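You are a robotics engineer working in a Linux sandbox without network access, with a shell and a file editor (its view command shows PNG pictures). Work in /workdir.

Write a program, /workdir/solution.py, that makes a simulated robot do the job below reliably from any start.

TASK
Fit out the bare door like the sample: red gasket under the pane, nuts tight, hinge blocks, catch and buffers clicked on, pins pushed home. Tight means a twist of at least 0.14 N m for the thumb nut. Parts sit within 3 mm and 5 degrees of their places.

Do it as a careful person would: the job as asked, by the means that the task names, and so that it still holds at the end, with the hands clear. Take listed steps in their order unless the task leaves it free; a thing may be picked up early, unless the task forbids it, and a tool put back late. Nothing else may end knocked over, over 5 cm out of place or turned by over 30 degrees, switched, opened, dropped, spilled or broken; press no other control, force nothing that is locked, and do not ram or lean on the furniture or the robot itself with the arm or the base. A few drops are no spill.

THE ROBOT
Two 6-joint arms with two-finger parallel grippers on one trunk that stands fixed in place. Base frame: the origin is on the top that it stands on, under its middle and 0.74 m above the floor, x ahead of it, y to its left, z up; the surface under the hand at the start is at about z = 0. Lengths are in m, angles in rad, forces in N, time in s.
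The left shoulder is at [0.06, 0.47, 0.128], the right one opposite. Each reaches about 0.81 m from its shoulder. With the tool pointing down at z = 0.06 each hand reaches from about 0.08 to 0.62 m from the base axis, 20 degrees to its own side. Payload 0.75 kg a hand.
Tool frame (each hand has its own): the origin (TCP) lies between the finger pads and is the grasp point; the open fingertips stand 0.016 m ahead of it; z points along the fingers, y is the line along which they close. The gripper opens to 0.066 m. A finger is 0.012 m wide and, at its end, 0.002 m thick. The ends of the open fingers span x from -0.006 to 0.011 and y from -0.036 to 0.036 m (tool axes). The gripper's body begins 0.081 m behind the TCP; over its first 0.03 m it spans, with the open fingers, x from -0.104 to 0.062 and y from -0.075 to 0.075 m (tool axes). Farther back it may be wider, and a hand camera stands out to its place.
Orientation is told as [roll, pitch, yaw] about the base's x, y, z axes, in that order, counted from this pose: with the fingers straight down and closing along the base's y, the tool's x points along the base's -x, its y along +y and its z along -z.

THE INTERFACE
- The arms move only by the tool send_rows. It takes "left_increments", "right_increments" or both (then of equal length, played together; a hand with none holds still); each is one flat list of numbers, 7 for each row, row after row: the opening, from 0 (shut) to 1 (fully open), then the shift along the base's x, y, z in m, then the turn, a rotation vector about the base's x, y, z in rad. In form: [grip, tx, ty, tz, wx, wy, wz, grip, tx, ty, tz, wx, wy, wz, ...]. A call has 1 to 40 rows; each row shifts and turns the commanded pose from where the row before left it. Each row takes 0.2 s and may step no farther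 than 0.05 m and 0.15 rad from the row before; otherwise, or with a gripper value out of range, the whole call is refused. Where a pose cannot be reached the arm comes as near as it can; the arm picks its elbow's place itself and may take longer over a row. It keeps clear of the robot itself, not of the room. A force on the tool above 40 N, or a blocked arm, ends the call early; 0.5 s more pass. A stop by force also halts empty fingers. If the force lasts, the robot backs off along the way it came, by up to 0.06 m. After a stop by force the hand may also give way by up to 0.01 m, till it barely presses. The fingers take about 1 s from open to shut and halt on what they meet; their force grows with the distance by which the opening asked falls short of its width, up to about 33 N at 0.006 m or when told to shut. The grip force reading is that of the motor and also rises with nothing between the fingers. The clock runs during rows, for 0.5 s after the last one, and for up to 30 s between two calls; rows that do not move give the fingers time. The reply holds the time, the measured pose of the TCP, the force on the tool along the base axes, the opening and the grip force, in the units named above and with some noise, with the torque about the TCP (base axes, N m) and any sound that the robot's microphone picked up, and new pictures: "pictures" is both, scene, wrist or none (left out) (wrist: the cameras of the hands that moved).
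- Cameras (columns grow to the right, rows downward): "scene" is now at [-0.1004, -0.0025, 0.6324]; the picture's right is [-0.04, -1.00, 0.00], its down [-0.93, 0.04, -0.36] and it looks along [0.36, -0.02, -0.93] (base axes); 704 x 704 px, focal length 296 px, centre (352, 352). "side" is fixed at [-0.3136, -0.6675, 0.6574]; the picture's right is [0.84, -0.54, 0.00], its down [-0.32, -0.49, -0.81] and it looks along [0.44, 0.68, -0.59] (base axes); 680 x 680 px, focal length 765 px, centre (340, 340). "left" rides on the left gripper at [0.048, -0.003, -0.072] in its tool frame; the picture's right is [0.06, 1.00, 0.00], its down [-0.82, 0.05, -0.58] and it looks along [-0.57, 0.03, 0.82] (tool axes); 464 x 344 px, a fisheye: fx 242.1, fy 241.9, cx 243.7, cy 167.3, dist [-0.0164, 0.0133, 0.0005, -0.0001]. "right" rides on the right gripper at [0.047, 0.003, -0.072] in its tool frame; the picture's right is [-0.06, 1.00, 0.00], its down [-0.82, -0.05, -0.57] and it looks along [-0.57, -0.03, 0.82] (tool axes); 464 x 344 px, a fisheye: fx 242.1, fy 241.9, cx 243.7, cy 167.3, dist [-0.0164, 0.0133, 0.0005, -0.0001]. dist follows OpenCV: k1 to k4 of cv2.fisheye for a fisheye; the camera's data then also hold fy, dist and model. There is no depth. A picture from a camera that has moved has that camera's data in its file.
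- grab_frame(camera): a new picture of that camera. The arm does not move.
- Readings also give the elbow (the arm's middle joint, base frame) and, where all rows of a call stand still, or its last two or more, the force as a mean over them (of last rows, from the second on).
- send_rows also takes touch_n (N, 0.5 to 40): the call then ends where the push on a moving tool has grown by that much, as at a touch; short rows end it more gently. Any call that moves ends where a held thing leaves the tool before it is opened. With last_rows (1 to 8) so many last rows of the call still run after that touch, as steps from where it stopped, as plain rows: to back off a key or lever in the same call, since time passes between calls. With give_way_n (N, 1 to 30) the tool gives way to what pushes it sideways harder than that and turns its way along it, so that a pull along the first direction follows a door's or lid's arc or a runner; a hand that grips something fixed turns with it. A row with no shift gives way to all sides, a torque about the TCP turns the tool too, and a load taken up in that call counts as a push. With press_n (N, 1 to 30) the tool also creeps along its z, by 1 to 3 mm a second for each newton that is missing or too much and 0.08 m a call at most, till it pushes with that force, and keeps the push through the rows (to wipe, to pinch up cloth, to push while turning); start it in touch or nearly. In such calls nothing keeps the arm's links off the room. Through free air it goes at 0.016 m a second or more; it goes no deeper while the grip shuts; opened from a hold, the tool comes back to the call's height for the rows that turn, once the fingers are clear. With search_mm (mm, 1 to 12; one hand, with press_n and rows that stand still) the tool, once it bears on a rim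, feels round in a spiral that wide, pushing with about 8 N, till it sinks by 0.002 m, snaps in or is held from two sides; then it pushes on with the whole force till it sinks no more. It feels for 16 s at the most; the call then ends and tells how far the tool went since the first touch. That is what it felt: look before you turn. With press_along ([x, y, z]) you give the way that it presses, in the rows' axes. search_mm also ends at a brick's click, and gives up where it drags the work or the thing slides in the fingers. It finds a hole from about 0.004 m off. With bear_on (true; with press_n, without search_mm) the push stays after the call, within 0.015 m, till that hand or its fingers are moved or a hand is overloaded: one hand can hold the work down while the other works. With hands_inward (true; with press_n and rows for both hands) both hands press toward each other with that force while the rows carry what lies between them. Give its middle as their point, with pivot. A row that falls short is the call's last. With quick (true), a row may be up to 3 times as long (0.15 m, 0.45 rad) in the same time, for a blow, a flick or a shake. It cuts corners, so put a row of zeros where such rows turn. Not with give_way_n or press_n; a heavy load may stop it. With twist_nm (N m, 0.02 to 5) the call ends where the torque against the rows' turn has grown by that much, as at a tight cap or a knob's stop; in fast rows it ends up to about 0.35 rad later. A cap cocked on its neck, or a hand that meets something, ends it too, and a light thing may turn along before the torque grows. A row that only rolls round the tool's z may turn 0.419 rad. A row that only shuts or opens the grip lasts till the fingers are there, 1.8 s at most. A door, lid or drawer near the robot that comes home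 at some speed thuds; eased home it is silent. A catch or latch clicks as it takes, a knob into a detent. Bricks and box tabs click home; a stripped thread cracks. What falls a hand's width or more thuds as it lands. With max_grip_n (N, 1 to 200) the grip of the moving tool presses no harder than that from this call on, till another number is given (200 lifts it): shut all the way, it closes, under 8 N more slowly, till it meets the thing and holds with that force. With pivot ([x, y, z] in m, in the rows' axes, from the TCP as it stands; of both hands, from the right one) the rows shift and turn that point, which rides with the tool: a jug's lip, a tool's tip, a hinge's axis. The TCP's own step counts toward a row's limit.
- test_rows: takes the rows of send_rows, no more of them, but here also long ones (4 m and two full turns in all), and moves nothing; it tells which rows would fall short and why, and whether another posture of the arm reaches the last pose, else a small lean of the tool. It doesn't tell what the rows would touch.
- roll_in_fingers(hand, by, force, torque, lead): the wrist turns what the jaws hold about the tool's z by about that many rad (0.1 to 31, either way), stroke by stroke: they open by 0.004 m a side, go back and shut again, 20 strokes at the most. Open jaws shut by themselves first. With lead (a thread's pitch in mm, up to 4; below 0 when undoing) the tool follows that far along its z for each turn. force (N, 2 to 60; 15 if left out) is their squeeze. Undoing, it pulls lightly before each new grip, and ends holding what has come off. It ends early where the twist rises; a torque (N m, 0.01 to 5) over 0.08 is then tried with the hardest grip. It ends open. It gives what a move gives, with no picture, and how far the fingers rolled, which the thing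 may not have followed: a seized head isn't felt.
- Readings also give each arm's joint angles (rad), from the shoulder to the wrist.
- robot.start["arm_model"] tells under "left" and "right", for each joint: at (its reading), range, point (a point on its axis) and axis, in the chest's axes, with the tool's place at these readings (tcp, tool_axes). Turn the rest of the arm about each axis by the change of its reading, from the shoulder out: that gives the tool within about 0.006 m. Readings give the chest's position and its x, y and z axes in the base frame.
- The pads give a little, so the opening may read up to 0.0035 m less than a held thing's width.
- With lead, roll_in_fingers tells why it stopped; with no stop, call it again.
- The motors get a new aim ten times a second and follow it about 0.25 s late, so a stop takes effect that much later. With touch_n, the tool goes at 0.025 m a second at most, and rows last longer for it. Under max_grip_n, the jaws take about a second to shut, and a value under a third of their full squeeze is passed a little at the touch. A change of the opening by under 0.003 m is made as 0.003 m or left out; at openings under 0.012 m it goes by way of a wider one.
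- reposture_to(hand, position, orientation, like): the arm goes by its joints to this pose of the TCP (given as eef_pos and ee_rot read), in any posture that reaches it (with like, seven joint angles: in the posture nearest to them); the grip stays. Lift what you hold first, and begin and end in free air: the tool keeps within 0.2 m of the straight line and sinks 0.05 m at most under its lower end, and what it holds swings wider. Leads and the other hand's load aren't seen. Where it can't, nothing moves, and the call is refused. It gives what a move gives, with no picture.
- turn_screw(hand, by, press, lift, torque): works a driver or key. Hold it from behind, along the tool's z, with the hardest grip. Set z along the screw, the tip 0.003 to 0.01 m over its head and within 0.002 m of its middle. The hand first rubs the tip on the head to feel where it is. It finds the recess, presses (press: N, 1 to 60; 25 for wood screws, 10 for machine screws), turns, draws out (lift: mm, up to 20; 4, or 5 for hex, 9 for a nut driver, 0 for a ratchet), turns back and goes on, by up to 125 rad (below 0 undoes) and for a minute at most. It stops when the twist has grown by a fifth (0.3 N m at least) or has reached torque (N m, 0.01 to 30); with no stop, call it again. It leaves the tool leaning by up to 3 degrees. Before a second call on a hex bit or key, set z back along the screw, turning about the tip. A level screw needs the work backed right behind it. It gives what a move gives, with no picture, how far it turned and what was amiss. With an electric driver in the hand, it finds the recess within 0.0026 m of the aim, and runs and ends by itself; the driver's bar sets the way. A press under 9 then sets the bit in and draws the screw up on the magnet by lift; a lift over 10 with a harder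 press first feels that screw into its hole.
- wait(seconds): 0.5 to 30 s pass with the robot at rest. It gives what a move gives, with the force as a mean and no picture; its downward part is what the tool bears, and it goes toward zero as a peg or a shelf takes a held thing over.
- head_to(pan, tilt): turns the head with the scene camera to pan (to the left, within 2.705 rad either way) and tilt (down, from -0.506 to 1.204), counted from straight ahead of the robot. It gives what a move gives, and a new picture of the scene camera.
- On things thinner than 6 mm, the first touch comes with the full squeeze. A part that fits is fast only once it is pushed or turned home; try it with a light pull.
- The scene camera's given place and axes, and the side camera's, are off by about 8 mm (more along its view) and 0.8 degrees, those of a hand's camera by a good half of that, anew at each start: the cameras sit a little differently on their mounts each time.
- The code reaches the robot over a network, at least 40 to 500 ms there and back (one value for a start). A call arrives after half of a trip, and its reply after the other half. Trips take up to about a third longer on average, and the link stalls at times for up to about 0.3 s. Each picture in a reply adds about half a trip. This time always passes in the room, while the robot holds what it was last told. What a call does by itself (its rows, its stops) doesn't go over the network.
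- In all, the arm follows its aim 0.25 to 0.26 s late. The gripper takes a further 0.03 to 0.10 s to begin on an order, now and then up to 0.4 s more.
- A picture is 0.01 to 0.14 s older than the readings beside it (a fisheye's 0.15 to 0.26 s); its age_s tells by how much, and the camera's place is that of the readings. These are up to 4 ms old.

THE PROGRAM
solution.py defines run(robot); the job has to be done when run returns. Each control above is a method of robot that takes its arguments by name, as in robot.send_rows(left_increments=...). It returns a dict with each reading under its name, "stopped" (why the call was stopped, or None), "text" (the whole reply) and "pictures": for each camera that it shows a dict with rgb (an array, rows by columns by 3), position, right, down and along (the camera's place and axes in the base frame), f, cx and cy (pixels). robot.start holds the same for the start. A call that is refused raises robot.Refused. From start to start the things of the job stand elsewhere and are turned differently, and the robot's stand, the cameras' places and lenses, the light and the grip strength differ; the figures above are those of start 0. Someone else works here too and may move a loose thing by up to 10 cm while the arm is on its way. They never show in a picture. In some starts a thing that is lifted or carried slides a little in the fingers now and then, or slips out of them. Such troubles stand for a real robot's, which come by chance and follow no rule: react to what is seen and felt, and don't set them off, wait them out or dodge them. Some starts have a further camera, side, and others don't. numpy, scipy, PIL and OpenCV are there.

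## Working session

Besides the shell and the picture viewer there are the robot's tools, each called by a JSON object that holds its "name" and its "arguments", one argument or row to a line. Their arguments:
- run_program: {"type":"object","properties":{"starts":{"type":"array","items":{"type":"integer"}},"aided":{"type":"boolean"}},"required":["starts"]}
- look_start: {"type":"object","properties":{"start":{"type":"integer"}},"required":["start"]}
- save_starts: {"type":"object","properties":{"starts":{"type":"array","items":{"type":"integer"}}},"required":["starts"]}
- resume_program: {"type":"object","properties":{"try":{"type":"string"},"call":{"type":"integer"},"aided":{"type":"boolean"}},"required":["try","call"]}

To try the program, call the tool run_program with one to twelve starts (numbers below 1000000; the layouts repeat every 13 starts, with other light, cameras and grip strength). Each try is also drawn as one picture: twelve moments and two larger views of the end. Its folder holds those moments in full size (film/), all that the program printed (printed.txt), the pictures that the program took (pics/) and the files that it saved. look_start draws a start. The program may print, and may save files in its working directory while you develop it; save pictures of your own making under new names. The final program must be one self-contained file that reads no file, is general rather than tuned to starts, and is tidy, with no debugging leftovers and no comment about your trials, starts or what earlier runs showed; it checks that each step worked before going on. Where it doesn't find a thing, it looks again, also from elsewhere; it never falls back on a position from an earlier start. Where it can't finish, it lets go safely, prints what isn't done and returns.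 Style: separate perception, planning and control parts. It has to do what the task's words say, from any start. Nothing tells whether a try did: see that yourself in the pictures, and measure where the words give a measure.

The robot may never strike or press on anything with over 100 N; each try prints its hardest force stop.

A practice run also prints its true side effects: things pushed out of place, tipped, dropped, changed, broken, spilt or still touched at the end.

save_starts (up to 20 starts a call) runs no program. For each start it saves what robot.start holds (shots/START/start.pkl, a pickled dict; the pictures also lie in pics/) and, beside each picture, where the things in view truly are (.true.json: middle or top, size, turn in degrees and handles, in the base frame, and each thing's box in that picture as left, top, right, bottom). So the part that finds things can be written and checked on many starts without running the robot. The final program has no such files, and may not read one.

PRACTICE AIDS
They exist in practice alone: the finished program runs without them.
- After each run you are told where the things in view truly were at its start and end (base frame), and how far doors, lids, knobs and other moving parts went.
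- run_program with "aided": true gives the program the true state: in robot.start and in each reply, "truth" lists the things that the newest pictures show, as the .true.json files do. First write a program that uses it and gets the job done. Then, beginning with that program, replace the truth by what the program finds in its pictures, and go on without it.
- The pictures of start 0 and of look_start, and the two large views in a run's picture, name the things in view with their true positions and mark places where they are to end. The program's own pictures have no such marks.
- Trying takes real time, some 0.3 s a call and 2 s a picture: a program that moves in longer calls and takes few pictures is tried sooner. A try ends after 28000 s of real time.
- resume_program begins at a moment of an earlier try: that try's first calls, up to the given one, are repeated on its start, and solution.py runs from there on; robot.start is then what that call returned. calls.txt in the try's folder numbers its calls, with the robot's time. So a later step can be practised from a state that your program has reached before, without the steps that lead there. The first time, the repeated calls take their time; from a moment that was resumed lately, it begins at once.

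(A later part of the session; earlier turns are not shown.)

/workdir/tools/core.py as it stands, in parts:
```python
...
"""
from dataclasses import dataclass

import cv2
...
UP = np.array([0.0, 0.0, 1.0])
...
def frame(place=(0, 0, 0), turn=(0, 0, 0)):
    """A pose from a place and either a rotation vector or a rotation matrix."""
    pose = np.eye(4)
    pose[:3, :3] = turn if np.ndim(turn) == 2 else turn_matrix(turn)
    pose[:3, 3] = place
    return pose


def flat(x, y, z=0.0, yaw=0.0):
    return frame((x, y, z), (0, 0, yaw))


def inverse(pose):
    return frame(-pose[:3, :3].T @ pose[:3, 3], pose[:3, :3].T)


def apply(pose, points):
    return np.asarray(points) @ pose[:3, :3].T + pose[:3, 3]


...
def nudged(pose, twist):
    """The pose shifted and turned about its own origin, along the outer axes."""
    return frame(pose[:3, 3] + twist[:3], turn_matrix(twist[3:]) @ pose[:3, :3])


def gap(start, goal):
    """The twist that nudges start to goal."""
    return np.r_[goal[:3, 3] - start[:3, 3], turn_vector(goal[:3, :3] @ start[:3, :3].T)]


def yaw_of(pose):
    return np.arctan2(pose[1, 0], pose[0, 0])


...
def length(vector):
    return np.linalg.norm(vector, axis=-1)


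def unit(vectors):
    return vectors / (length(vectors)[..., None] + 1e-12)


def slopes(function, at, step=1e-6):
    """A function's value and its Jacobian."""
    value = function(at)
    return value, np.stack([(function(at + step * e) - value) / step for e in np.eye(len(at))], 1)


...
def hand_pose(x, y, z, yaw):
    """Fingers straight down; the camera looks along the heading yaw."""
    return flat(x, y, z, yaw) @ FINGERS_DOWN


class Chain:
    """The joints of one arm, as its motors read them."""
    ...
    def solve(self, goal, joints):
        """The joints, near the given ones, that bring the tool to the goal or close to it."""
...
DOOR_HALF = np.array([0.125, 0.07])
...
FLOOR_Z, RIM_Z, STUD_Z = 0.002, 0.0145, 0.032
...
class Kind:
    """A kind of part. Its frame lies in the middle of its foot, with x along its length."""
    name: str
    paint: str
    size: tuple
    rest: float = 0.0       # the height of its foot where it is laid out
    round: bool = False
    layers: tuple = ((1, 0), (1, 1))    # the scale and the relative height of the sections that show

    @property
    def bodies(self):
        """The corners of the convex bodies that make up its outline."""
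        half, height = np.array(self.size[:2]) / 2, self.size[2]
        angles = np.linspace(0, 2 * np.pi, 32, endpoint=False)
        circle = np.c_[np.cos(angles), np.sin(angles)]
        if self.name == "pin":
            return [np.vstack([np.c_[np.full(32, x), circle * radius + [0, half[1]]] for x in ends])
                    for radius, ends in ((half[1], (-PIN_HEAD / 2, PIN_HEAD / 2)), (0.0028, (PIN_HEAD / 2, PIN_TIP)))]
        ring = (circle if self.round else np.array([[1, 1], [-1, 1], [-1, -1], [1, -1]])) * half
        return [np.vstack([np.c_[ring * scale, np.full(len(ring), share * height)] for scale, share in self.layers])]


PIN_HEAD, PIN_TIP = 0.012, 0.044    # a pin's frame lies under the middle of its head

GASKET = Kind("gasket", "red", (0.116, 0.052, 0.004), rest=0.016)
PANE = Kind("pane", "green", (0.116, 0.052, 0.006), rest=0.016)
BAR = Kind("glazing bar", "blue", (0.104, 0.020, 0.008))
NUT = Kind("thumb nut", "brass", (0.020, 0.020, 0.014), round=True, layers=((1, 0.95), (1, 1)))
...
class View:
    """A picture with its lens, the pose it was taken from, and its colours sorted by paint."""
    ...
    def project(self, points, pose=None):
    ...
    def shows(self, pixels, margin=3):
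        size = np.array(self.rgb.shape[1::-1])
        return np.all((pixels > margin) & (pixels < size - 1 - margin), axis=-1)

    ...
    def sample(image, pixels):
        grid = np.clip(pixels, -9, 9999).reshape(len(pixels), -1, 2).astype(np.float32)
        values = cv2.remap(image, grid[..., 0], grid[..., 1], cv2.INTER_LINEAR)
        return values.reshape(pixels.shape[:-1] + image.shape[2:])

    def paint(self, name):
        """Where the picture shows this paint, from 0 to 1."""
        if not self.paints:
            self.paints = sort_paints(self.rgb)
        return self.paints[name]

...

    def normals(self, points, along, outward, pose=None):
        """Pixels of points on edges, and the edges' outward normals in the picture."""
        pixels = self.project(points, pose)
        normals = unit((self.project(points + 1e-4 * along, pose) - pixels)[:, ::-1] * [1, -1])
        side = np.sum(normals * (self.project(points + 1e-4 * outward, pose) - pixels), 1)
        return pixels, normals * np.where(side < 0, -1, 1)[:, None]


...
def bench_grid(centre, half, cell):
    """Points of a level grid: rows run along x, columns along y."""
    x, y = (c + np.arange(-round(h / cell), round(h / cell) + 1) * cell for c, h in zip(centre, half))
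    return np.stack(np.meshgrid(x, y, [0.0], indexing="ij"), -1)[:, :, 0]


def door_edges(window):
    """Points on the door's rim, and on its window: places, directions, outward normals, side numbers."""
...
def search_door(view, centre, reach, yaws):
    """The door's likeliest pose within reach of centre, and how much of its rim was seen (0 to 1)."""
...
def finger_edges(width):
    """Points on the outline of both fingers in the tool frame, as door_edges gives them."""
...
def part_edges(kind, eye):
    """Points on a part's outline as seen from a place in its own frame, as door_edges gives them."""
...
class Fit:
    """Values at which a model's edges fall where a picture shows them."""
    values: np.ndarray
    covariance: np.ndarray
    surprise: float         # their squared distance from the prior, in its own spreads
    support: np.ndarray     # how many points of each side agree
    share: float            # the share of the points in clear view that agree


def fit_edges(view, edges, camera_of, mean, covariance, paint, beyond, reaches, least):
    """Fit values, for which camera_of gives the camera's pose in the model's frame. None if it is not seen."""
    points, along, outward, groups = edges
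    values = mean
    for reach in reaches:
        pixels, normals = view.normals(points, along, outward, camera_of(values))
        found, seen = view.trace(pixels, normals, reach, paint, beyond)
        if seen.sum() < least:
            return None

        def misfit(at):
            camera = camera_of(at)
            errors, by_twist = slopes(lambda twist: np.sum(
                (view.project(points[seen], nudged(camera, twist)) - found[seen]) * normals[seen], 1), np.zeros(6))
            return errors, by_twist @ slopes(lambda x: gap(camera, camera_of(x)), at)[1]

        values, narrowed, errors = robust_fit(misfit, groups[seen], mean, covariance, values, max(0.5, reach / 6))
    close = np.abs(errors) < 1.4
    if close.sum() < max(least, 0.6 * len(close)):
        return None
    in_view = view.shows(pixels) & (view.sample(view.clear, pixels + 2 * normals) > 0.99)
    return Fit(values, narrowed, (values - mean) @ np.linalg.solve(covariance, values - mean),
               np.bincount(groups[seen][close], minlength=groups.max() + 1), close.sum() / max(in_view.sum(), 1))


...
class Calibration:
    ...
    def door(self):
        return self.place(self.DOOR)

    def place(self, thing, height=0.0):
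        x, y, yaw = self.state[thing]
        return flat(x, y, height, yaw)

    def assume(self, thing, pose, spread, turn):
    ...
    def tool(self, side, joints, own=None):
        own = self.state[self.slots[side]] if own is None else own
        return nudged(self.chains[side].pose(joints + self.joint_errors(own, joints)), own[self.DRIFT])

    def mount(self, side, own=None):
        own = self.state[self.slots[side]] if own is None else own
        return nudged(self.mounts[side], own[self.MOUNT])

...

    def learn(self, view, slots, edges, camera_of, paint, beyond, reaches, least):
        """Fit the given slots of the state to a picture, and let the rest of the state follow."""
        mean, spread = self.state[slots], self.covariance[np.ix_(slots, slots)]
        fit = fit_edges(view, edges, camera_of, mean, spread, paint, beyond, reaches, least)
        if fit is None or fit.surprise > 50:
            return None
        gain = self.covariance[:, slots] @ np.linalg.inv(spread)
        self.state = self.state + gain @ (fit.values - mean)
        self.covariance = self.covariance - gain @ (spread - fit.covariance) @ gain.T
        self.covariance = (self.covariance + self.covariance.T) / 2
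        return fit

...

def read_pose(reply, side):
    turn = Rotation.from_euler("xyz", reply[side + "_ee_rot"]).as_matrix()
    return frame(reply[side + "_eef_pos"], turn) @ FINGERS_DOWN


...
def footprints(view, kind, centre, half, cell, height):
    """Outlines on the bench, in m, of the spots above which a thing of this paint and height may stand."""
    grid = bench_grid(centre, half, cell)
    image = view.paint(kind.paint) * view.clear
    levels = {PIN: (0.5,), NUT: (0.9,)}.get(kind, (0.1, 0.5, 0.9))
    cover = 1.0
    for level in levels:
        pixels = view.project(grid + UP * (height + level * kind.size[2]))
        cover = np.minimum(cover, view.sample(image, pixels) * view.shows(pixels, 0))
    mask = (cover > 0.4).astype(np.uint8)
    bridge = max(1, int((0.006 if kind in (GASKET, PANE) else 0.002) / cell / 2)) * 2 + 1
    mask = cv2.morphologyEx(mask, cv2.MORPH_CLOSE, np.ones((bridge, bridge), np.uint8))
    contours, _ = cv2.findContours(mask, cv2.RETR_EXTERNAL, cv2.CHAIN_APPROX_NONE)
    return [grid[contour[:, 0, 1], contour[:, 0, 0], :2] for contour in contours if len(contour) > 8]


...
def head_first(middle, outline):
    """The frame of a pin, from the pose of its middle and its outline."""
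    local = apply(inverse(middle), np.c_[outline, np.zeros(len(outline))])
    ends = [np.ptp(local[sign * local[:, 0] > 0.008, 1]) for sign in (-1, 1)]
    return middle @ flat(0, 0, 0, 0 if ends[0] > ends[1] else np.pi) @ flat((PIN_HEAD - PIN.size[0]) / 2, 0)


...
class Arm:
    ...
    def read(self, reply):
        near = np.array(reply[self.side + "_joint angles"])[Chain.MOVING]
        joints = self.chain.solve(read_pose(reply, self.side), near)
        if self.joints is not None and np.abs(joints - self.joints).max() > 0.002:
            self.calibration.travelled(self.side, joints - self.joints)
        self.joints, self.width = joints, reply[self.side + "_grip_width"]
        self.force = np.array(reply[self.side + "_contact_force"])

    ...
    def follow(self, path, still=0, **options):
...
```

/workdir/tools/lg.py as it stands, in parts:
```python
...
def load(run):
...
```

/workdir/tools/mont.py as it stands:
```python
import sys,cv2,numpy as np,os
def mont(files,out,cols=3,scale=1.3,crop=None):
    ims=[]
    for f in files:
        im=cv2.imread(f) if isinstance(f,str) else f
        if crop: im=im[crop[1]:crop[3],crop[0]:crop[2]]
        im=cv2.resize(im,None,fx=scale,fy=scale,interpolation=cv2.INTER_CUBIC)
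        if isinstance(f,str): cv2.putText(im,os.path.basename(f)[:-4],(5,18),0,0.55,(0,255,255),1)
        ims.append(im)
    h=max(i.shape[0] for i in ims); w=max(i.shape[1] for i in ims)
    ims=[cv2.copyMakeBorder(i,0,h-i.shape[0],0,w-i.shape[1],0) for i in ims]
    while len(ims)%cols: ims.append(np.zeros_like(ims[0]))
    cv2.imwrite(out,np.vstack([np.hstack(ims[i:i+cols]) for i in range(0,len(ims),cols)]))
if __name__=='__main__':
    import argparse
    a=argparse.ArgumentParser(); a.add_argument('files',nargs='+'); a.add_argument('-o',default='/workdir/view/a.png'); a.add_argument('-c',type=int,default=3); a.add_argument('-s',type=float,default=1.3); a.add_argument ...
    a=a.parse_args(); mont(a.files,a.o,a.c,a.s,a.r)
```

```bash
cd /workdir; ./py - <<'E'
from lg import *
L=load('006_start4')
for e in L:
    if 'heard' in e['r'].get('text',''): print(e['n'],{k:v for k,v in e['r'].items() if not k.startswith(('left','right','pict','text','truth','chest'))})
t=[e for e in L if e['name']=='test_rows'][0]; print(t['r'].keys(), t['r']['text'])
ch=Chain(L[0]['r'],'right')
for r in (0.5,0.53,0.55,0.565,0.58): print(r,[np.round(ch.solve(hand_pose(0.06,-0.47+r,z,1.57),np.array([1.57,.4,1.3,0,1.3,0]))[2],2) for z in (0.02,0.085,0.12)])
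print(ch.limits)
E
grep -v "     aim" runs/006_start7/notes.txt | grep -B12 -A3 "catch look1" | cut -c1-200; grep -v "     aim" runs/006_start4/notes.txt | grep  -A7 "aimed" | head -19| cut -c1-200
```

```text
47 {'stopped': None, 't': 109.0, 'head pan, tilt': [0.052, 1.201], 'heard': 'snap'}
51 {'stopped': None, 't': 115.0, 'head pan, tilt': [0.052, 1.201], 'heard': 'pop'}
82 {'stopped': None, 't': 150.9, 'head pan, tilt': [0.052, 1.201], 'heard': 'snap'}
dict_keys(['stopped', 'text', 'every row is in reach', 'truth', 'pictures']) every row is in reach
0.5 [np.float64(1.35), np.float64(1.25), np.float64(1.17)]
0.53 [np.float64(1.15), np.float64(1.04), np.float64(0.95)]
0.55 [np.float64(1.0), np.float64(0.87), np.float64(0.75)]
0.565 [np.float64(0.86), np.float64(0.7), np.float64(0.54)]
0.58 [np.float64(0.69), np.float64(0.45), np.float64(0.3)]
[[-3.1  3.1]
 [-1.8  1.2]
 [ 0.0  3.1]
 [-3.1  3.1]
 [-1.8  2.2]
 [-3.1  3.1]]
[70 192s]   aimed      miss [-0.1 -0.0 -9.9 -5.4 -1.5 -3.4] F [ 1.3  0.6  5.0] w 13.1
[71 193s]   dipped     miss [-0.2  0.0 -9.1 -7.1 -0.4 -4.2] F [-0.5 -0.7  4.2] w 13.1
[72 195s]   dipped     miss [-0.1  0.2 -3.6 -0.1 -2.5 -4.9] F [-1.4 -2.3  9.5] w 13.1
[73 212s]   > send_rows  the right tool went since the first touch: [-0.0001, -0.0003, 0.0]
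[73 212s]   press 6    miss [-0.0  0.4 -3.6  0.0 -1.1  7.2] F [-0.2 -4.1  9.8] w 13.2
[74 228s]   > send_rows  the right tool went since the first touch: [-0.0001, -0.0001, 0.0]
[74 228s]   press 12   miss [ 0.1  0.4 -3.7 -4.0  3.2 16.5] F [ 0.2 -1.2 11.2] w 13.2
[75 245s]   > send_rows  the right tool went since the first touch: [0.0, -0.0002, 0.0]
[75 245s]   press 20   miss [ 0.1  0.4 -3.6 -7.9  1.0 16.5] F [ 1.1 -3.3 10.7] w 13.2
[76 262s]   > send_rows  the right tool went since the first touch: [0.0, 0.0, 0.0]
[76 262s]   press 30   miss [ 0.1  0.5 -3.7 -6.5 -0.2 12.5] F [-0.2 -2.2 10.3] w 13.2
[79 266s]   after: door sur 0 share 0.98 [ 66   0  45  77   2   0   0   7] [ 0.0 -0.2  0.0  0.0  0.0  0.1]
[80 269s] catch look1 sur 1 share 1.00 [ 51  25  20   0  51   0  20  25]
[82 271s] catch look2 sur 1 share 0.88 [ 37   0  23  20   0  44  20  24] [-0.0  0.2  0.0  0.0  0.0 -1.9]
[91 279s]   grasp miss [  1.3  -1.0  -1.2 -15.9   3.1  -3.2]
[92 280s]   width 34.8 force 33.0 miss [  1.0  -0.4  -0.7 -12.4   4.0  -6.1]
[42 99s]   aimed      miss [ -0.1  -0.9 -11.4  -6.4  -2.6   4.2] F [-0.3 -2.6  0.6] w 17.6
[43 100s]   dipped     miss [ 0.3 -1.3 -8.4 -2.6 -5.0  6.3] F [ 0.1  1.1  2.0] w 17.6
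[44 101s]   dipped     miss [ 0.3 -0.3 -2.2 11.2 -8.3  6.5] F [ 0.6 -0.8  1.9] w 17.6
[45 104s]   press 6    miss [ 0.2  0.1  0.2 16.0 -9.7  7.6] F [ 0.4 -1.6  8.5] w 17.6
[46 106s]   press 12   miss [ 0.1 -0.5  0.4 12.2 -8.4  8.6] F [ 0.6 -2.3 12.9] w 17.6
[47 109s]   > send_rows  heard: snap
[47 109s]   press 20   miss [-0.2 -0.2  1.4 11.2 -8.3  8.7] F [ 0.4 -3.9 20.6] w 17.6
[48 112s]   press 30   miss [-0.7 -2.6  7.3 -6.3 -2.6  7.8] F [ -1.9 -10.2  33.1] w 17.4
--
[77 141s]   aimed      miss [ -0.3  -0.4 -10.8  -7.1   0.8   1.8] F [ 1.4 -1.1  0.7] w 12.8
[78 142s]   dipped     miss [ 0.1  0.6 -7.5 -5.1  0.4  6.8] F [ 0.9  0.3  2.0] w 13.2
[79 143s]   dipped     miss [ 0.1  0.3 -1.3  5.5 -3.7  9.0] F [ 0.9 -2.1  6.4] w 13.9
[80 146s]   press 6    miss [ 0.1  0.3 -1.3  5.5 -3.8 11.0] F [ 1.0  0.1  7.8] w 14.1
[81 148s]   press 12   miss [ 0.0 -0.1 -1.1  3.3 -5.4 11.1] F [ 0.5 -2.4 12.5] w 13.9
[82 151s]   > send_rows  heard: snap
[82 151s]   press 20   miss [-0.2 -0.3  1.6 -2.6 -4.8 13.2] F [ 0.2 -4.3 20.1] w 14.1
[83 153s]   press 30   miss [-0.6 -1.5  4.3 -5.6 -4.3 12.3] F [-1.2 -6.8 32.7] w 14.1
--
[112 185s]   aimed      miss [ -0.1  -1.7 -15.9  -5.7   0.6  -2.1] F [-0.2  6.1 -1.8] w 35.0
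```

```bash
cd /workdir; mkdir -p old; cp -r src old/src_a; cat > tools/build.py <<'E'
import sys,glob,re
src=''.join(open(f).read() for f in sorted(glob.glob('/workdir/src/*.py')))
clean=''.join(l for l in src.splitlines(True) if not l.rstrip().endswith('#DEV'))
open('/workdir/tools/core.py','w').write(clean)
if len(sys.argv)>1: src+='\n\n'+open('/workdir/tools/devtail.py').read()+''.join('\n\n'+open(f).read() for f in sys.argv[1:])
else: src=clean
open('/workdir/solution.py','w').write(src); compile(src,'solution.py','exec')
E
python3 - <<'E'
import re
p='/workdir/src/10_base.py'; s=open(p).read()
s=s.replace('''    rest: float = 0.0       # the height of its foot where it is laid out
    round: bool = False
''','''    tips: float             # how far above its foot the fingertips stand when they hold it
    rest: float = 0.0       # the height of its foot on its wooden rack, if it has one
    round: bool = False
''')
s=s.replace('''        return [np.vstack([np.c_[ring * scale, np.full(len(ring), share * height)] for scale, share in self.layers])]
''','''        return [np.vstack([np.c_[ring * scale, np.full(len(ring), share * height)] for scale, share in self.layers])]

    def lying_on(self, ground):
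        """Its height and tilt on a ground of this paint."""
        if ground == "wood":
            return frame((0, 0, self.rest))
        return frame((0, 0, GROUNDS[ground]), (0, PIN_DROOP * (self.name == "pin"), 0))
''')
a=s.index('PIN_HEAD, PIN_TIP =')
s=s[:a]+'''GROUNDS = {"mat": 0.0, "steel": FLOOR_Z, "green": 0.012}    # heights of the bench, the door's floor and its pane
PIN_HEAD, PIN_TIP = 0.012, 0.044    # a pin's frame lies under the middle of its head, x toward its tip
PIN_DROOP = 0.08                    # the tilt of a pin that lies on a flat ground

GASKET = Kind("gasket", "red", (0.116, 0.052, 0.004), 0.0, rest=0.016)
PANE = Kind("pane", "green", (0.116, 0.052, 0.006), 0.001, rest=0.016)
BAR = Kind("glazing bar", "blue", (0.104, 0.020, 0.008), 0.002)
NUT = Kind("thumb nut", "brass", (0.020, 0.020, 0.014), 0.004, round=True, layers=((1, 0.95), (1, 1)))
BLOCK = Kind("hinge block", "black", (0.024, 0.018, 0.033), 0.016)
CATCH = Kind("catch", "white", (0.036, 0.014, 0.018), 0.006)
BUFFER = Kind("buffer", "black", (0.015, 0.015, 0.018), 0.007, round=True, layers=((1, 0), (1, 0.8), (0.8, 1)))
PIN = Kind("hinge pin", "chrome", (0.050, 0.012, 0.012), 0.002, rest=0.014)
KINDS = (GASKET, PANE, BAR, NUT, BLOCK, CATCH, BUFFER, PIN)


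@dataclass(eq=False)
class Part:
    """A loose part, and the paint of the ground that it lies on."""
    kind: Kind
    pose: np.ndarray
    ground: str
'''
open(p,'w').write(s)

p='/workdir/src/20_view.py'; s=open(p).read()
s=s.replace('''    def normals(self, points''','''    def outline(self, kind, pose):
        """The convex outline, in pixels, of a part at this pose."""
        return cv2.convexHull(self.project(apply(pose, np.vstack(kind.bodies))).astype(np.float32))[:, 0]

    def without(self, kind, pose):
        """This view with a part blanked out."""
        view = copy(self)
        cover = cv2.fillConvexPoly(np.zeros_like(self.clear), np.round(self.outline(kind, pose)).astype(np.int32), 1)
        view.clear = self.clear * (1 - cv2.dilate(cover, np.ones((7, 7), np.uint8)))
        return view

    def normals(self, points''')
s=s.replace('''    support: np.ndarray     # how many points of each side agree
    share: float            # the share of the points in clear view that agree
''','''    shown: np.ndarray       # how many points of each side are in clear view
    support: np.ndarray     # how many of them agree

    @property
    def share(self):
        return self.support.sum() / max(self.shown.sum(), 1)
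''')
s=s.replace('''               np.bincount(groups[seen][close], minlength=groups.max() + 1), close.sum() / max(in_view.sum(), 1))''',
'''               *(np.bincount(some, minlength=groups.max() + 1) for some in (groups[in_view], groups[seen][close])))''')
open(p,'w').write(s)
p='/workdir/src/10_base.py'; s=open(p).read()
s=s.replace('from dataclasses import dataclass\n','from copy import copy\nfrom dataclasses import dataclass\n'); open(p,'w').write(s)

p='/workdir/src/30_calib.py'; s=open(p).read()
s=s.replace('''    def place(self, thing, height=0.0):
        x, y, yaw = self.state[thing]
        return flat(x, y, height, yaw)
''','''    def place(self, thing):
        x, y, yaw = self.state[thing]
        return flat(x, y, 0, yaw)
''')
a=s.index('    def learn(self'); b=s.index('def read_pose')
s=s[:a]+'''    def adopt(self, slots, values, covariance):
        """Take over sharper values for some slots of the state, and let the rest follow."""
        spread = self.covariance[np.ix_(slots, slots)]
        gain = self.covariance[:, slots] @ np.linalg.inv(spread)
        self.state = self.state + gain @ (values - self.state[slots])
        self.covariance = self.covariance - gain @ (spread - covariance) @ gain.T
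        self.covariance = (self.covariance + self.covariance.T) / 2

    def learn(self, view, slots, edges, camera_of, *looks, plausible=lambda fit: True):
        """Fit some slots of the state to a picture. None if it does not show what is expected."""
        fit = fit_edges(view, edges, camera_of, self.state[slots], self.covariance[np.ix_(slots, slots)], *looks)
        self.last = fit  #DEV
        if fit is None or fit.surprise > 50 or not plausible(fit):
            return None
        self.adopt(slots, fit.values, fit.covariance)
        return fit

    def learn_fingers(self, view, side, width):
        return self.learn(view, self.slots[side][self.MOUNT], finger_edges(width),
                          lambda twist: nudged(self.mounts[side], twist), "black", None, (30, 20, 10, 5, 3), 60)

    def seen_from(self, side, joints, thing, lie=np.eye(4)):
        """The slots on which the camera's pose in a thing's frame depends, and that pose as their function."""
        def camera_of(values):
            camera = self.tool(side, joints, values[:19]) @ self.mount(side, values[:19])
            return inverse(flat(*values[19:21], 0, values[21]) @ lie) @ camera

        return np.r_[self.slots[side], thing], camera_of

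    def learn_roughly(self, side, joints, seen):
        """Take in that the door seems to stand at about this pose to a hand's camera."""
        slots, camera_of = self.seen_from(side, joints, self.DOOR)
        camera, spread = self.camera(side, joints), self.covariance[np.ix_(slots, slots)]
        error, rates = slopes(lambda values: gap(seen, camera @ inverse(camera_of(values)))[[0, 1, 5]], self.state[slots])
        gain = spread @ rates.T @ np.linalg.inv(rates @ spread @ rates.T + np.diag([0.004, 0.004, 0.03]) ** 2)
        self.adopt(slots, self.state[slots] - gain @ error, spread - gain @ rates @ spread)

    def learn_door(self, view, side, joints, reaches=(8, 4, 3)):
        def whole(fit):
            return not np.any((fit.shown[:4] >= 25) & (fit.support[:4] < 0.15 * fit.shown[:4]))

        slots, camera_of = self.seen_from(side, joints, self.DOOR)
        return self.learn(view, slots, door_edges(self.window_open), camera_of, "steel", "mat", reaches, 30,
                          plausible=whole)

    def learn_part(self, view, side, joints, kind, ground):
        slots, camera_of = self.seen_from(side, joints, self.PART, kind.lying_on(ground))
        edges = part_edges(kind, camera_of(self.state[slots])[:3, 3])
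        return self.learn(view, slots, edges, camera_of, kind.paint, None, (6, 3, 2), 0.25 * len(edges[0]))


'''+s[b:]
open(p,'w').write(s)
E
cat > src/35_parts.py <<'E'


# ======================================================================================================
# Perception: the loose parts and the bench
# ======================================================================================================

def footprints(view, kind, centre, half, cell, height):
    """Outlines on the bench, in m, of the spots above which a thing of this paint and height may stand."""
    grid = bench_grid(centre, half, cell)
    image = view.paint(kind.paint) * view.clear
    levels = {PIN: (0.5,), NUT: (0.9,)}.get(kind, (0.1, 0.5, 0.9))
    cover = 1.0
    for level in levels:
        pixels = view.project(grid + UP * (height + level * kind.size[2]))
        cover = np.minimum(cover, view.sample(image, pixels) * view.shows(pixels, 0))
    mask = (cover > 0.4).astype(np.uint8)
    bridge = max(1, int((0.006 if kind in (GASKET, PANE) else 0.002) / cell / 2)) * 2 + 1
    mask = cv2.morphologyEx(mask, cv2.MORPH_CLOSE, np.ones((bridge, bridge), np.uint8))
    contours, _ = cv2.findContours(mask, cv2.RETR_EXTERNAL, cv2.CHAIN_APPROX_NONE)
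    return [grid[contour[:, 0, 1], contour[:, 0, 0], :2] for contour in contours if len(contour) > 8]


def head_first(middle, outline):
    """The frame of a pin, from the pose of its middle and its outline."""
    local = apply(inverse(middle), np.c_[outline, np.zeros(len(outline))])
    ends = [np.ptp(local[sign * local[:, 0] > 0.008, 1]) for sign in (-1, 1)]
    return middle @ flat(0, 0, 0, 0 if ends[0] > ends[1] else np.pi) @ flat((PIN_HEAD - PIN.size[0]) / 2, 0)


def ground_round(view, kind, pose, grounds):
    """The paint that surrounds a part in the picture, or None if it is none of the grounds."""
    hull = view.outline(kind, pose)
    ring = np.vstack([np.linspace(a, b, 2 + int(length(b - a)))[1:] for a, b in zip(hull, np.roll(hull, -1, 0))])
    ring = ring + 5 * unit(ring - hull.mean(0))
    clear = view.sample(view.clear, ring) * view.shows(ring, 0)
    shares = [np.sum(view.sample(view.paint(ground), ring) * clear) / (clear.sum() + 1) for ground in grounds]
    return grounds[np.argmax(shares)] if max(shares) > 0.35 and sum(shares) > 0.55 else None


def spot_parts(view, kind, centre, half, grounds=("mat",)):
    """The parts of a kind that a picture shows within a rectangle, roughly placed, the best match first."""
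    grounds = [ground for ground in grounds + ("wood",) * bool(kind.rest) if ground != kind.paint]
    blur = length(view.pose[:3, 3] - np.r_[centre, 0]) / view.focal[0]
    cell, found = float(np.clip(blur / 2, 0.0005, 0.001)), []
    for ground in grounds:
        lie = kind.lying_on(ground)
        for outline in footprints(view, kind, centre, np.array(half) + kind.size[0] / 2, cell, lie[2, 3]):
            middle, sides, angle = cv2.minAreaRect((1e3 * outline).astype(np.float32))
            size = np.array(kind.size[:2])
            misfit = length((np.sort(sides)[::-1] / 1e3 + cell - size) / (0.0012 + blur + 0.04 * size))
            if misfit < 2.2:
                pose = flat(*np.array(middle) / 1e3, 0, np.radians(angle) + np.pi / 2 * (sides[1] > sides[0]))
                pose = (head_first(pose, outline) if kind is PIN else pose) @ lie
                if ground_round(view, kind, pose, grounds) == ground:
                    found.append((misfit, Part(kind, pose, ground)))
    return [part for _, part in sorted(found, key=lambda entry: entry[0])]


def fit_pose(view, kind, pose, spread, reaches=(5, 3, 2)):
    """How a part truly lies, as a twist along its own axes from the pose where it is thought to be."""
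    def camera_of(twist):
        return inverse(pose @ nudged(np.eye(4), twist)) @ view.pose

    edges = part_edges(kind, camera_of(np.zeros(6))[:3, 3])
    spread = np.r_[spread[:5], 1e-4 if kind.round else spread[5]]
    return fit_edges(view, edges, camera_of, np.zeros(6), np.diag(spread ** 2), kind.paint, None, reaches,
                     0.12 * len(edges[0]))


class Bench:
    """What the head's camera shows: the loose parts and the stand of the sample."""

    CENTRE, HALF = (0.19, 0.0), (0.29, 0.48)

    def __init__(self, picture, door):
        view = View(picture)
        self.camera = self.true_camera(view, door)
        self.parts = []
        self.update(picture)
        view.pose = self.camera
        self.stand = self.find_stand(view, door)

    @staticmethod
    def true_camera(view, door):
        """The camera's pose, corrected by the door's rim."""
        seen = search_door(view, door[:2, 3], (0.04, 0.04), yaw_of(door) + np.radians(np.arange(-4, 5)))[0]
        rough = frame((door - seen)[:3, 3]) @ view.pose
        fit = fit_edges(view, door_edges(window=False), lambda twist: inverse(door) @ nudged(rough, twist), np.zeros(6),
                        np.diag([0.008, 0.008, 0.02, 0.015, 0.015, 0.03]) ** 2, "steel", "mat", (5, 3, 2), 100)
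        return nudged(rough, fit.values) if fit else rough

    def patches(self, view, paint, height):
        """The points on the bench, patch by patch, above which a paint shows at some height."""
        grid = bench_grid(self.CENTRE, self.HALF, 0.002)
        mask = (view.sample(view.paint(paint), view.project(grid + UP * height)) > 0.5).astype(np.uint8)
        count, labels = cv2.connectedComponents(cv2.morphologyEx(mask, cv2.MORPH_OPEN, np.ones((3, 3), np.uint8)))
        return [grid[labels == label] for label in range(1, count)]

    def find_stand(self, view, door):
        """The front edge (x) and the two sides (y) of the white stand behind the door."""
        points = np.vstack([patch for patch in self.patches(view, "white", RIM_Z) if len(patch) > 1500])
        beside = np.any(np.abs(apply(inverse(door), points)[:, :2]) > DOOR_HALF + 0.008, axis=1)
        points = points[beside & (points[:, 0] > door[0, 3] + 0.05) & (np.abs(points[:, 1] - door[1, 3]) < 0.3)]
        if len(points) < 500:
            return door[0, 3] + 0.13, door[1, 3] - 0.2, door[1, 3] + 0.2
        front = np.percentile(points[:, 0], 1)
        return front, *np.percentile(points[points[:, 0] < front + 0.04, 1], (1, 99))

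    def update(self, picture):
        view = View(picture)
        view.pose = self.camera
        self.parts = [part for kind in KINDS for part in spot_parts(view, kind, self.CENTRE, self.HALF)
                      if not (kind is PIN and part.ground == "wood")]
        for patch in self.patches(view, "wood", 0.004):
            if 500 < len(patch) < 2500:     # pins are too thin to be seen from here, but their cradle is not
                self.parts += [Part(PIN, frame(patch.mean(0)) @ PIN.lying_on("wood"), "wood") for _ in range(2)]

    def forget(self, part):
        if part in self.parts:
            self.parts.remove(part)
E
python3 tools/build.py exp/e4.py; cat > /tmp/t5.py <<'E'
import pickle,json,glob,time
from core import *
np.set_printoptions(precision=0,suppress=True,linewidth=200)
NAMES={'window gasket':GASKET,'laser window pane':PANE,'glazing bar':BAR,'thumb nut':NUT,'hinge block':BLOCK,'magnetic catch':CATCH,'rubber buffer':BUFFER,'hinge pin':PIN}
for s in range(20):
    st=pickle.load(open(f'shots/{s}/start.pkl','rb'))
    T=json.load(open(glob.glob(f'shots/{s}/pics/*scene.true.json')[0])); T=T if isinstance(T,list) else T.get('things',T)
    d=T[0]; D=flat(d['centre'][0],d['centre'][1],0,np.radians(d['yaw']))
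    t0=time.time(); B=Bench(st['pictures']['scene'],D); o=[]
    for k in KINDS:
        P=[p for p in B.parts if p.kind is k]; tr=np.array([t['centre'][:2] for t in T if NAMES.get(t['name']) is k])
        e=[min([length(p.pose[:2,3]-t) for p in P] or [.999])*1e3 for t in tr]
        o.append('%s %d e%.0f'%(k.name[-4:],len(P),max(e) if e else -1))
    print(s,'%.1fs'%(time.time()-t0),np.array(B.stand)*1e3,' | '.join(o))
E
./py /tmp/t5.py
```

```text
0 1.6s [ 360. -164.  166.] sket 1 e4 | pane 1 e5 |  bar 2 e7 |  nut 4 e7 | lock 2 e7 | atch 1 e8 | ffer 4 e6 |  pin 4 e22
1 1.4s [ 356. -106.  212.] sket 1 e2 | pane 1 e4 |  bar 2 e4 |  nut 4 e5 | lock 2 e4 | atch 1 e5 | ffer 4 e4 |  pin 5 e26
2 1.7s [ 358. -160.  164.] sket 1 e2 | pane 1 e2 |  bar 2 e2 |  nut 4 e3 | lock 2 e2 | atch 1 e3 | ffer 4 e1 |  pin 4 e21
3 1.5s [ 360. -108.  214.] sket 1 e1 | pane 1 e2 |  bar 2 e0 |  nut 4 e3 | lock 2 e2 | atch 1 e1 | ffer 5 e1 |  pin 5 e23
4 1.6s [ 358. -110.  210.] sket 1 e2 | pane 1 e1 |  bar 2 e2 |  nut 4 e1 | lock 2 e2 | atch 1 e1 | ffer 4 e2 |  pin 4 e24
5 1.5s [ 356. -160.  162.] sket 1 e2 | pane 1 e2 |  bar 2 e2 |  nut 4 e2 | lock 2 e2 | atch 1 e2 | ffer 4 e1 |  pin 7 e23
6 1.3s [ 358. -108.  212.] sket 1 e1 | pane 1 e2 |  bar 2 e2 |  nut 4 e4 | lock 2 e3 | atch 2 e2 | ffer 4 e3 |  pin 6 e26
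7 1.6s [ 360. -114.  212.] sket 1 e4 | pane 1 e3 |  bar 2 e5 |  nut 4 e5 | lock 2 e3 | atch 1 e6 | ffer 4 e4 |  pin 5 e24
8 1.7s [ 358. -161.  162.] sket 1 e1 | pane 1 e2 |  bar 2 e1 |  nut 4 e2 | lock 2 e2 | atch 1 e2 | ffer 4 e1 |  pin 4 e25
9 1.4s [ 358. -110.  212.] sket 1 e0 | pane 1 e2 |  bar 2 e2 |  nut 4 e3 | lock 2 e2 | atch 0 e999 | ffer 4 e2 |  pin 5 e21
10 1.6s [ 358. -106.  212.] sket 1 e1 | pane 1 e0 |  bar 2 e2 |  nut 4 e5 | lock 2 e3 | atch 1 e5 | ffer 4 e3 |  pin 5 e23
11 1.7s [ 358. -110.  214.] sket 1 e2 | pane 1 e3 |  bar 2 e2 |  nut 4 e1 | lock 2 e1 | atch 1 e2 | ffer 4 e1 |  pin 4 e21
12 1.4s [ 359. -112.  212.] sket 1 e2 | pane 1 e2 |  bar 2 e1 |  nut 4 e2 | lock 2 e3 | atch 1 e3 | ffer 4 e3 |  pin 6 e22
13 1.6s [ 360. -160.  168.] sket 1 e6 | pane 1 e8 |  bar 2 e7 |  nut 4 e5 | lock 2 e4 | atch 1 e3 | ffer 4 e2 |  pin 4 e22
14 1.6s [ 360. -108.  214.] sket 1 e1 | pane 1 e1 |  bar 2 e3 |  nut 4 e3 | lock 2 e2 | atch 1 e4 | ffer 4 e3 |  pin 6 e23
15 1.4s [ 358. -162.  160.] sket 1 e2 | pane 1 e2 |  bar 2 e2 |  nut 4 e4 | lock 2 e4 | atch 1 e2 | ffer 4 e3 |  pin 4 e26
16 1.4s [ 360. -108.  212.] sket 1 e1 | pane 1 e1 |  bar 2 e1 |  nut 4 e3 | lock 2 e2 | atch 1 e3 | ffer 4 e2 |  pin 5 e23
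17 1.7s [ 360. -110.  212.] sket 1 e2 | pane 1 e2 |  bar 2 e2 |  nut 4 e3 | lock 2 e0 | atch 1 e1 | ffer 4 e3 |  pin 5 e23
18 1.6s [ 360. -162.  164.] sket 1 e1 | pane 1 e2 |  bar 2 e2 |  nut 4 e3 | lock 2 e1 | atch 1 e2 | ffer 4 e3 |  pin 5 e21
19 1.5s [ 358. -110.  212.] sket 1 e1 | pane 1 e2 |  bar 2 e1 |  nut 4 e4 | lock 2 e3 | atch 2 e3 | ffer 4 e4 |  pin 6 e26
```

```bash
cd /workdir; cat > /tmp/t10.py <<'E'
import pickle,json,glob,time
from core import *
from mont import mont
ims=[]
for s in map(int,sys.argv[1:]) if (sys:=__import__('sys')) else 0:
    st=pickle.load(open(f'shots/{s}/start.pkl','rb'))
    T=json.load(open(glob.glob(f'shots/{s}/pics/*scene.true.json')[0])); T=T if isinstance(T,list) else T.get('things',T)
    d=T[0]; D=flat(d['centre'][0],d['centre'][1],0,np.radians(d['yaw']))
    B=Bench(st['pictures']['scene'],D); v=View(st['pictures']['scene']); v.pose=B.camera
    im=cv2.resize(st['pictures']['scene']['rgb'][...,::-1],None,fx=2,fy=2,interpolation=cv2.INTER_CUBIC).copy()
    for p in B.parts:
        h=v.outline(p.kind,p.pose)*2+0.5; cv2.polylines(im,[h.astype(np.int32)],True,(0,0,255) if p.kind is PIN else (0,255,255),1); cv2.putText(im,p.kind.name[-4:]+p.ground[0],tuple(h.max(0).astype(int).tolist()),0,0.35,(255,255,255),1)
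    print(s,[len(p) for p in B.patches(v,'wood',0.004) if len(p)>100])
    ims.append(im[400:940,280:1160])
mont(ims,'view/a.png',2,0.9)
E
./py /tmp/t10.py 3 5 6 9
```

```text
3 [102, 2755, 798, 1853, 136, 138]
5 [112, 122, 133, 120, 3193, 802, 1955, 126, 141]
6 [104, 112, 2892, 808, 1894, 141, 149]
9 [122, 113, 126, 123, 3248, 809, 2047, 151, 150]
```

View /workdir/view/a.png

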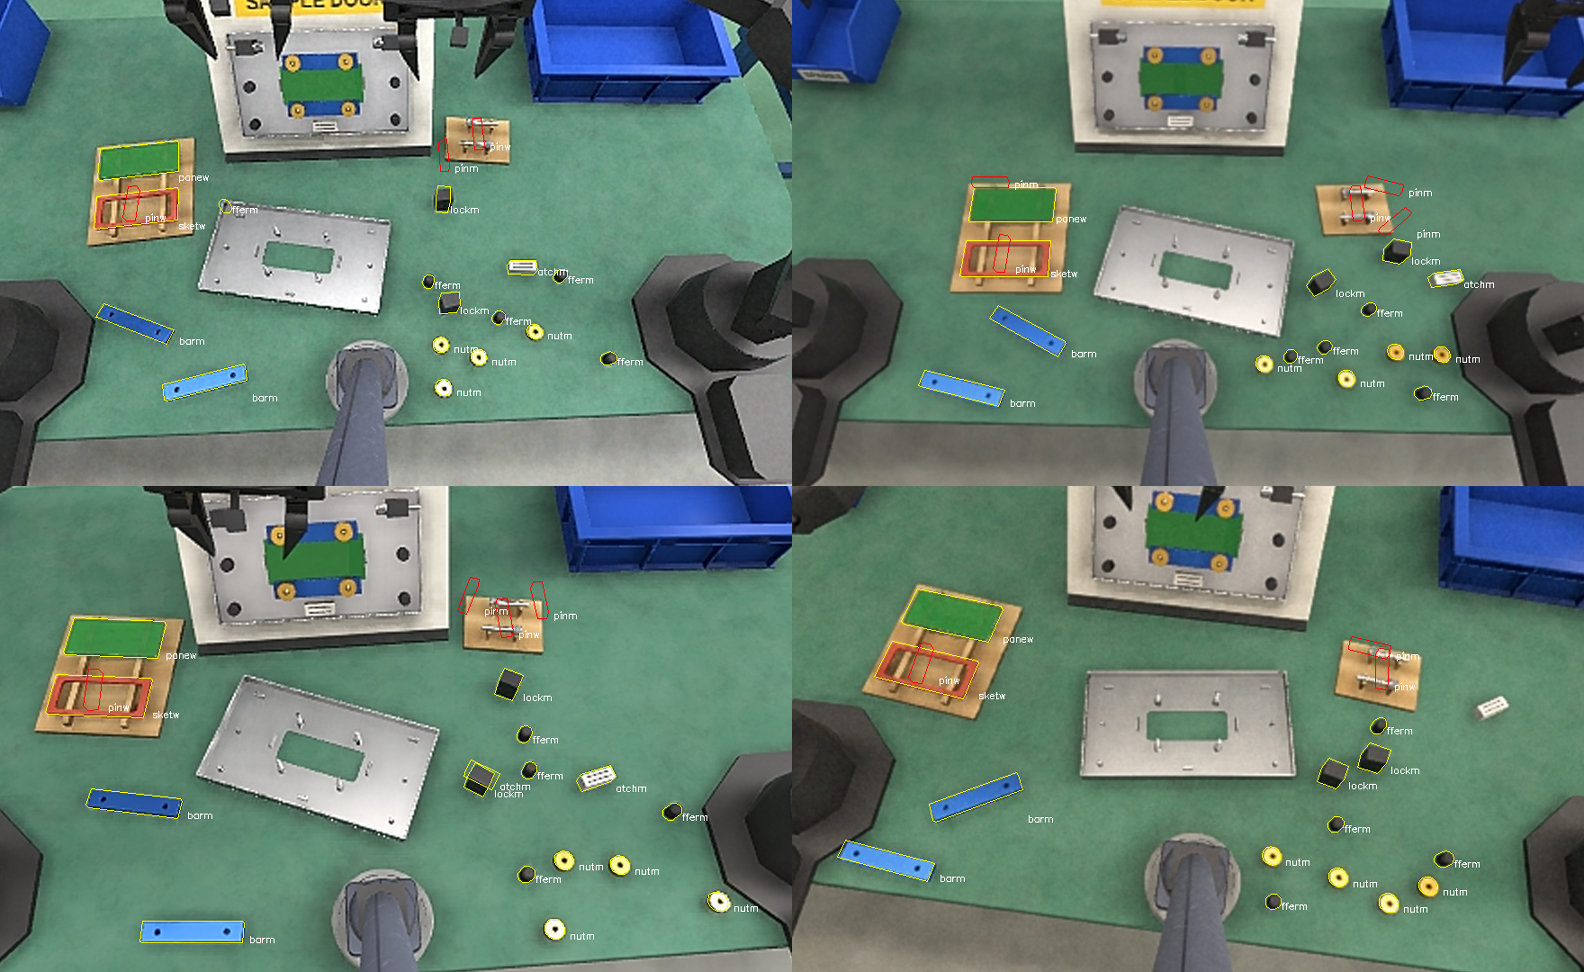

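```bash
cd /workdir; cat > /tmp/t11.py <<'E'
import pickle,json,glob,time
from core import *
from mont import mont
ims=[]
for s in range(20):
    st=pickle.load(open(f'shots/{s}/start.pkl','rb'))
    T=json.load(open(glob.glob(f'shots/{s}/pics/*scene.true.json')[0])); T=T if isinstance(T,list) else T.get('things',T)
    d=T[0]; D=flat(d['centre'][0],d['centre'][1],0,np.radians(d['yaw'])); c=[t for t in T if 'catch' in t['name']][0]
    v=View(st['pictures']['scene']); v.pose=Bench.true_camera(v,D)
    o=[]
    for outline in footprints(v,CATCH,c['centre'][:2],(0.03,0.03),0.001,0):
        o.append(np.round(np.sort(cv2.minAreaRect((1e3*outline).astype(np.float32))[1])+1).tolist())
    print(s,o,end='; ')
    x,y=v.project(np.array(c['centre'])).astype(int); a=v.rgb[y-16:y+16,x-16:x+16,::-1].astype(np.uint8); m=np.dstack([v.paint('white')[y-16:y+16,x-16:x+16]*255]*3).astype(np.uint8)
    ims.append(cv2.resize(np.vstack([a,m]),None,fx=3,fy=3,interpolation=cv2.INTER_NEAREST))
mont(ims,'view/a.png',10,1.0)
E
./py /tmp/t11.py
```

```text
0 [[21.0, 42.0]]; 1 [[19.0, 39.0]]; 2 [[19.0, 40.0]]; 3 [[17.0, 39.0]]; 4 [[18.0, 39.0]]; 5 [[21.0, 42.0]]; 6 [[19.0, 41.0]]; 7 [[20.0, 41.0]]; 8 [[19.0, 41.0]]; 9 [[21.0, 42.0]]; 10 [[18.0, 40.0]]; 11 [[19.0, 41.0]]; 12 [[20.0, 41.0]]; 13 [[20.0, 41.0]]; 14 [[20.0, 40.0]]; 15 [[20.0, 41.0]]; 16 [[18.0, 39.0]]; 17 [[19.0, 39.0]]; 18 [[21.0, 42.0]]; 19 [[19.0, 41.0]]; 
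```

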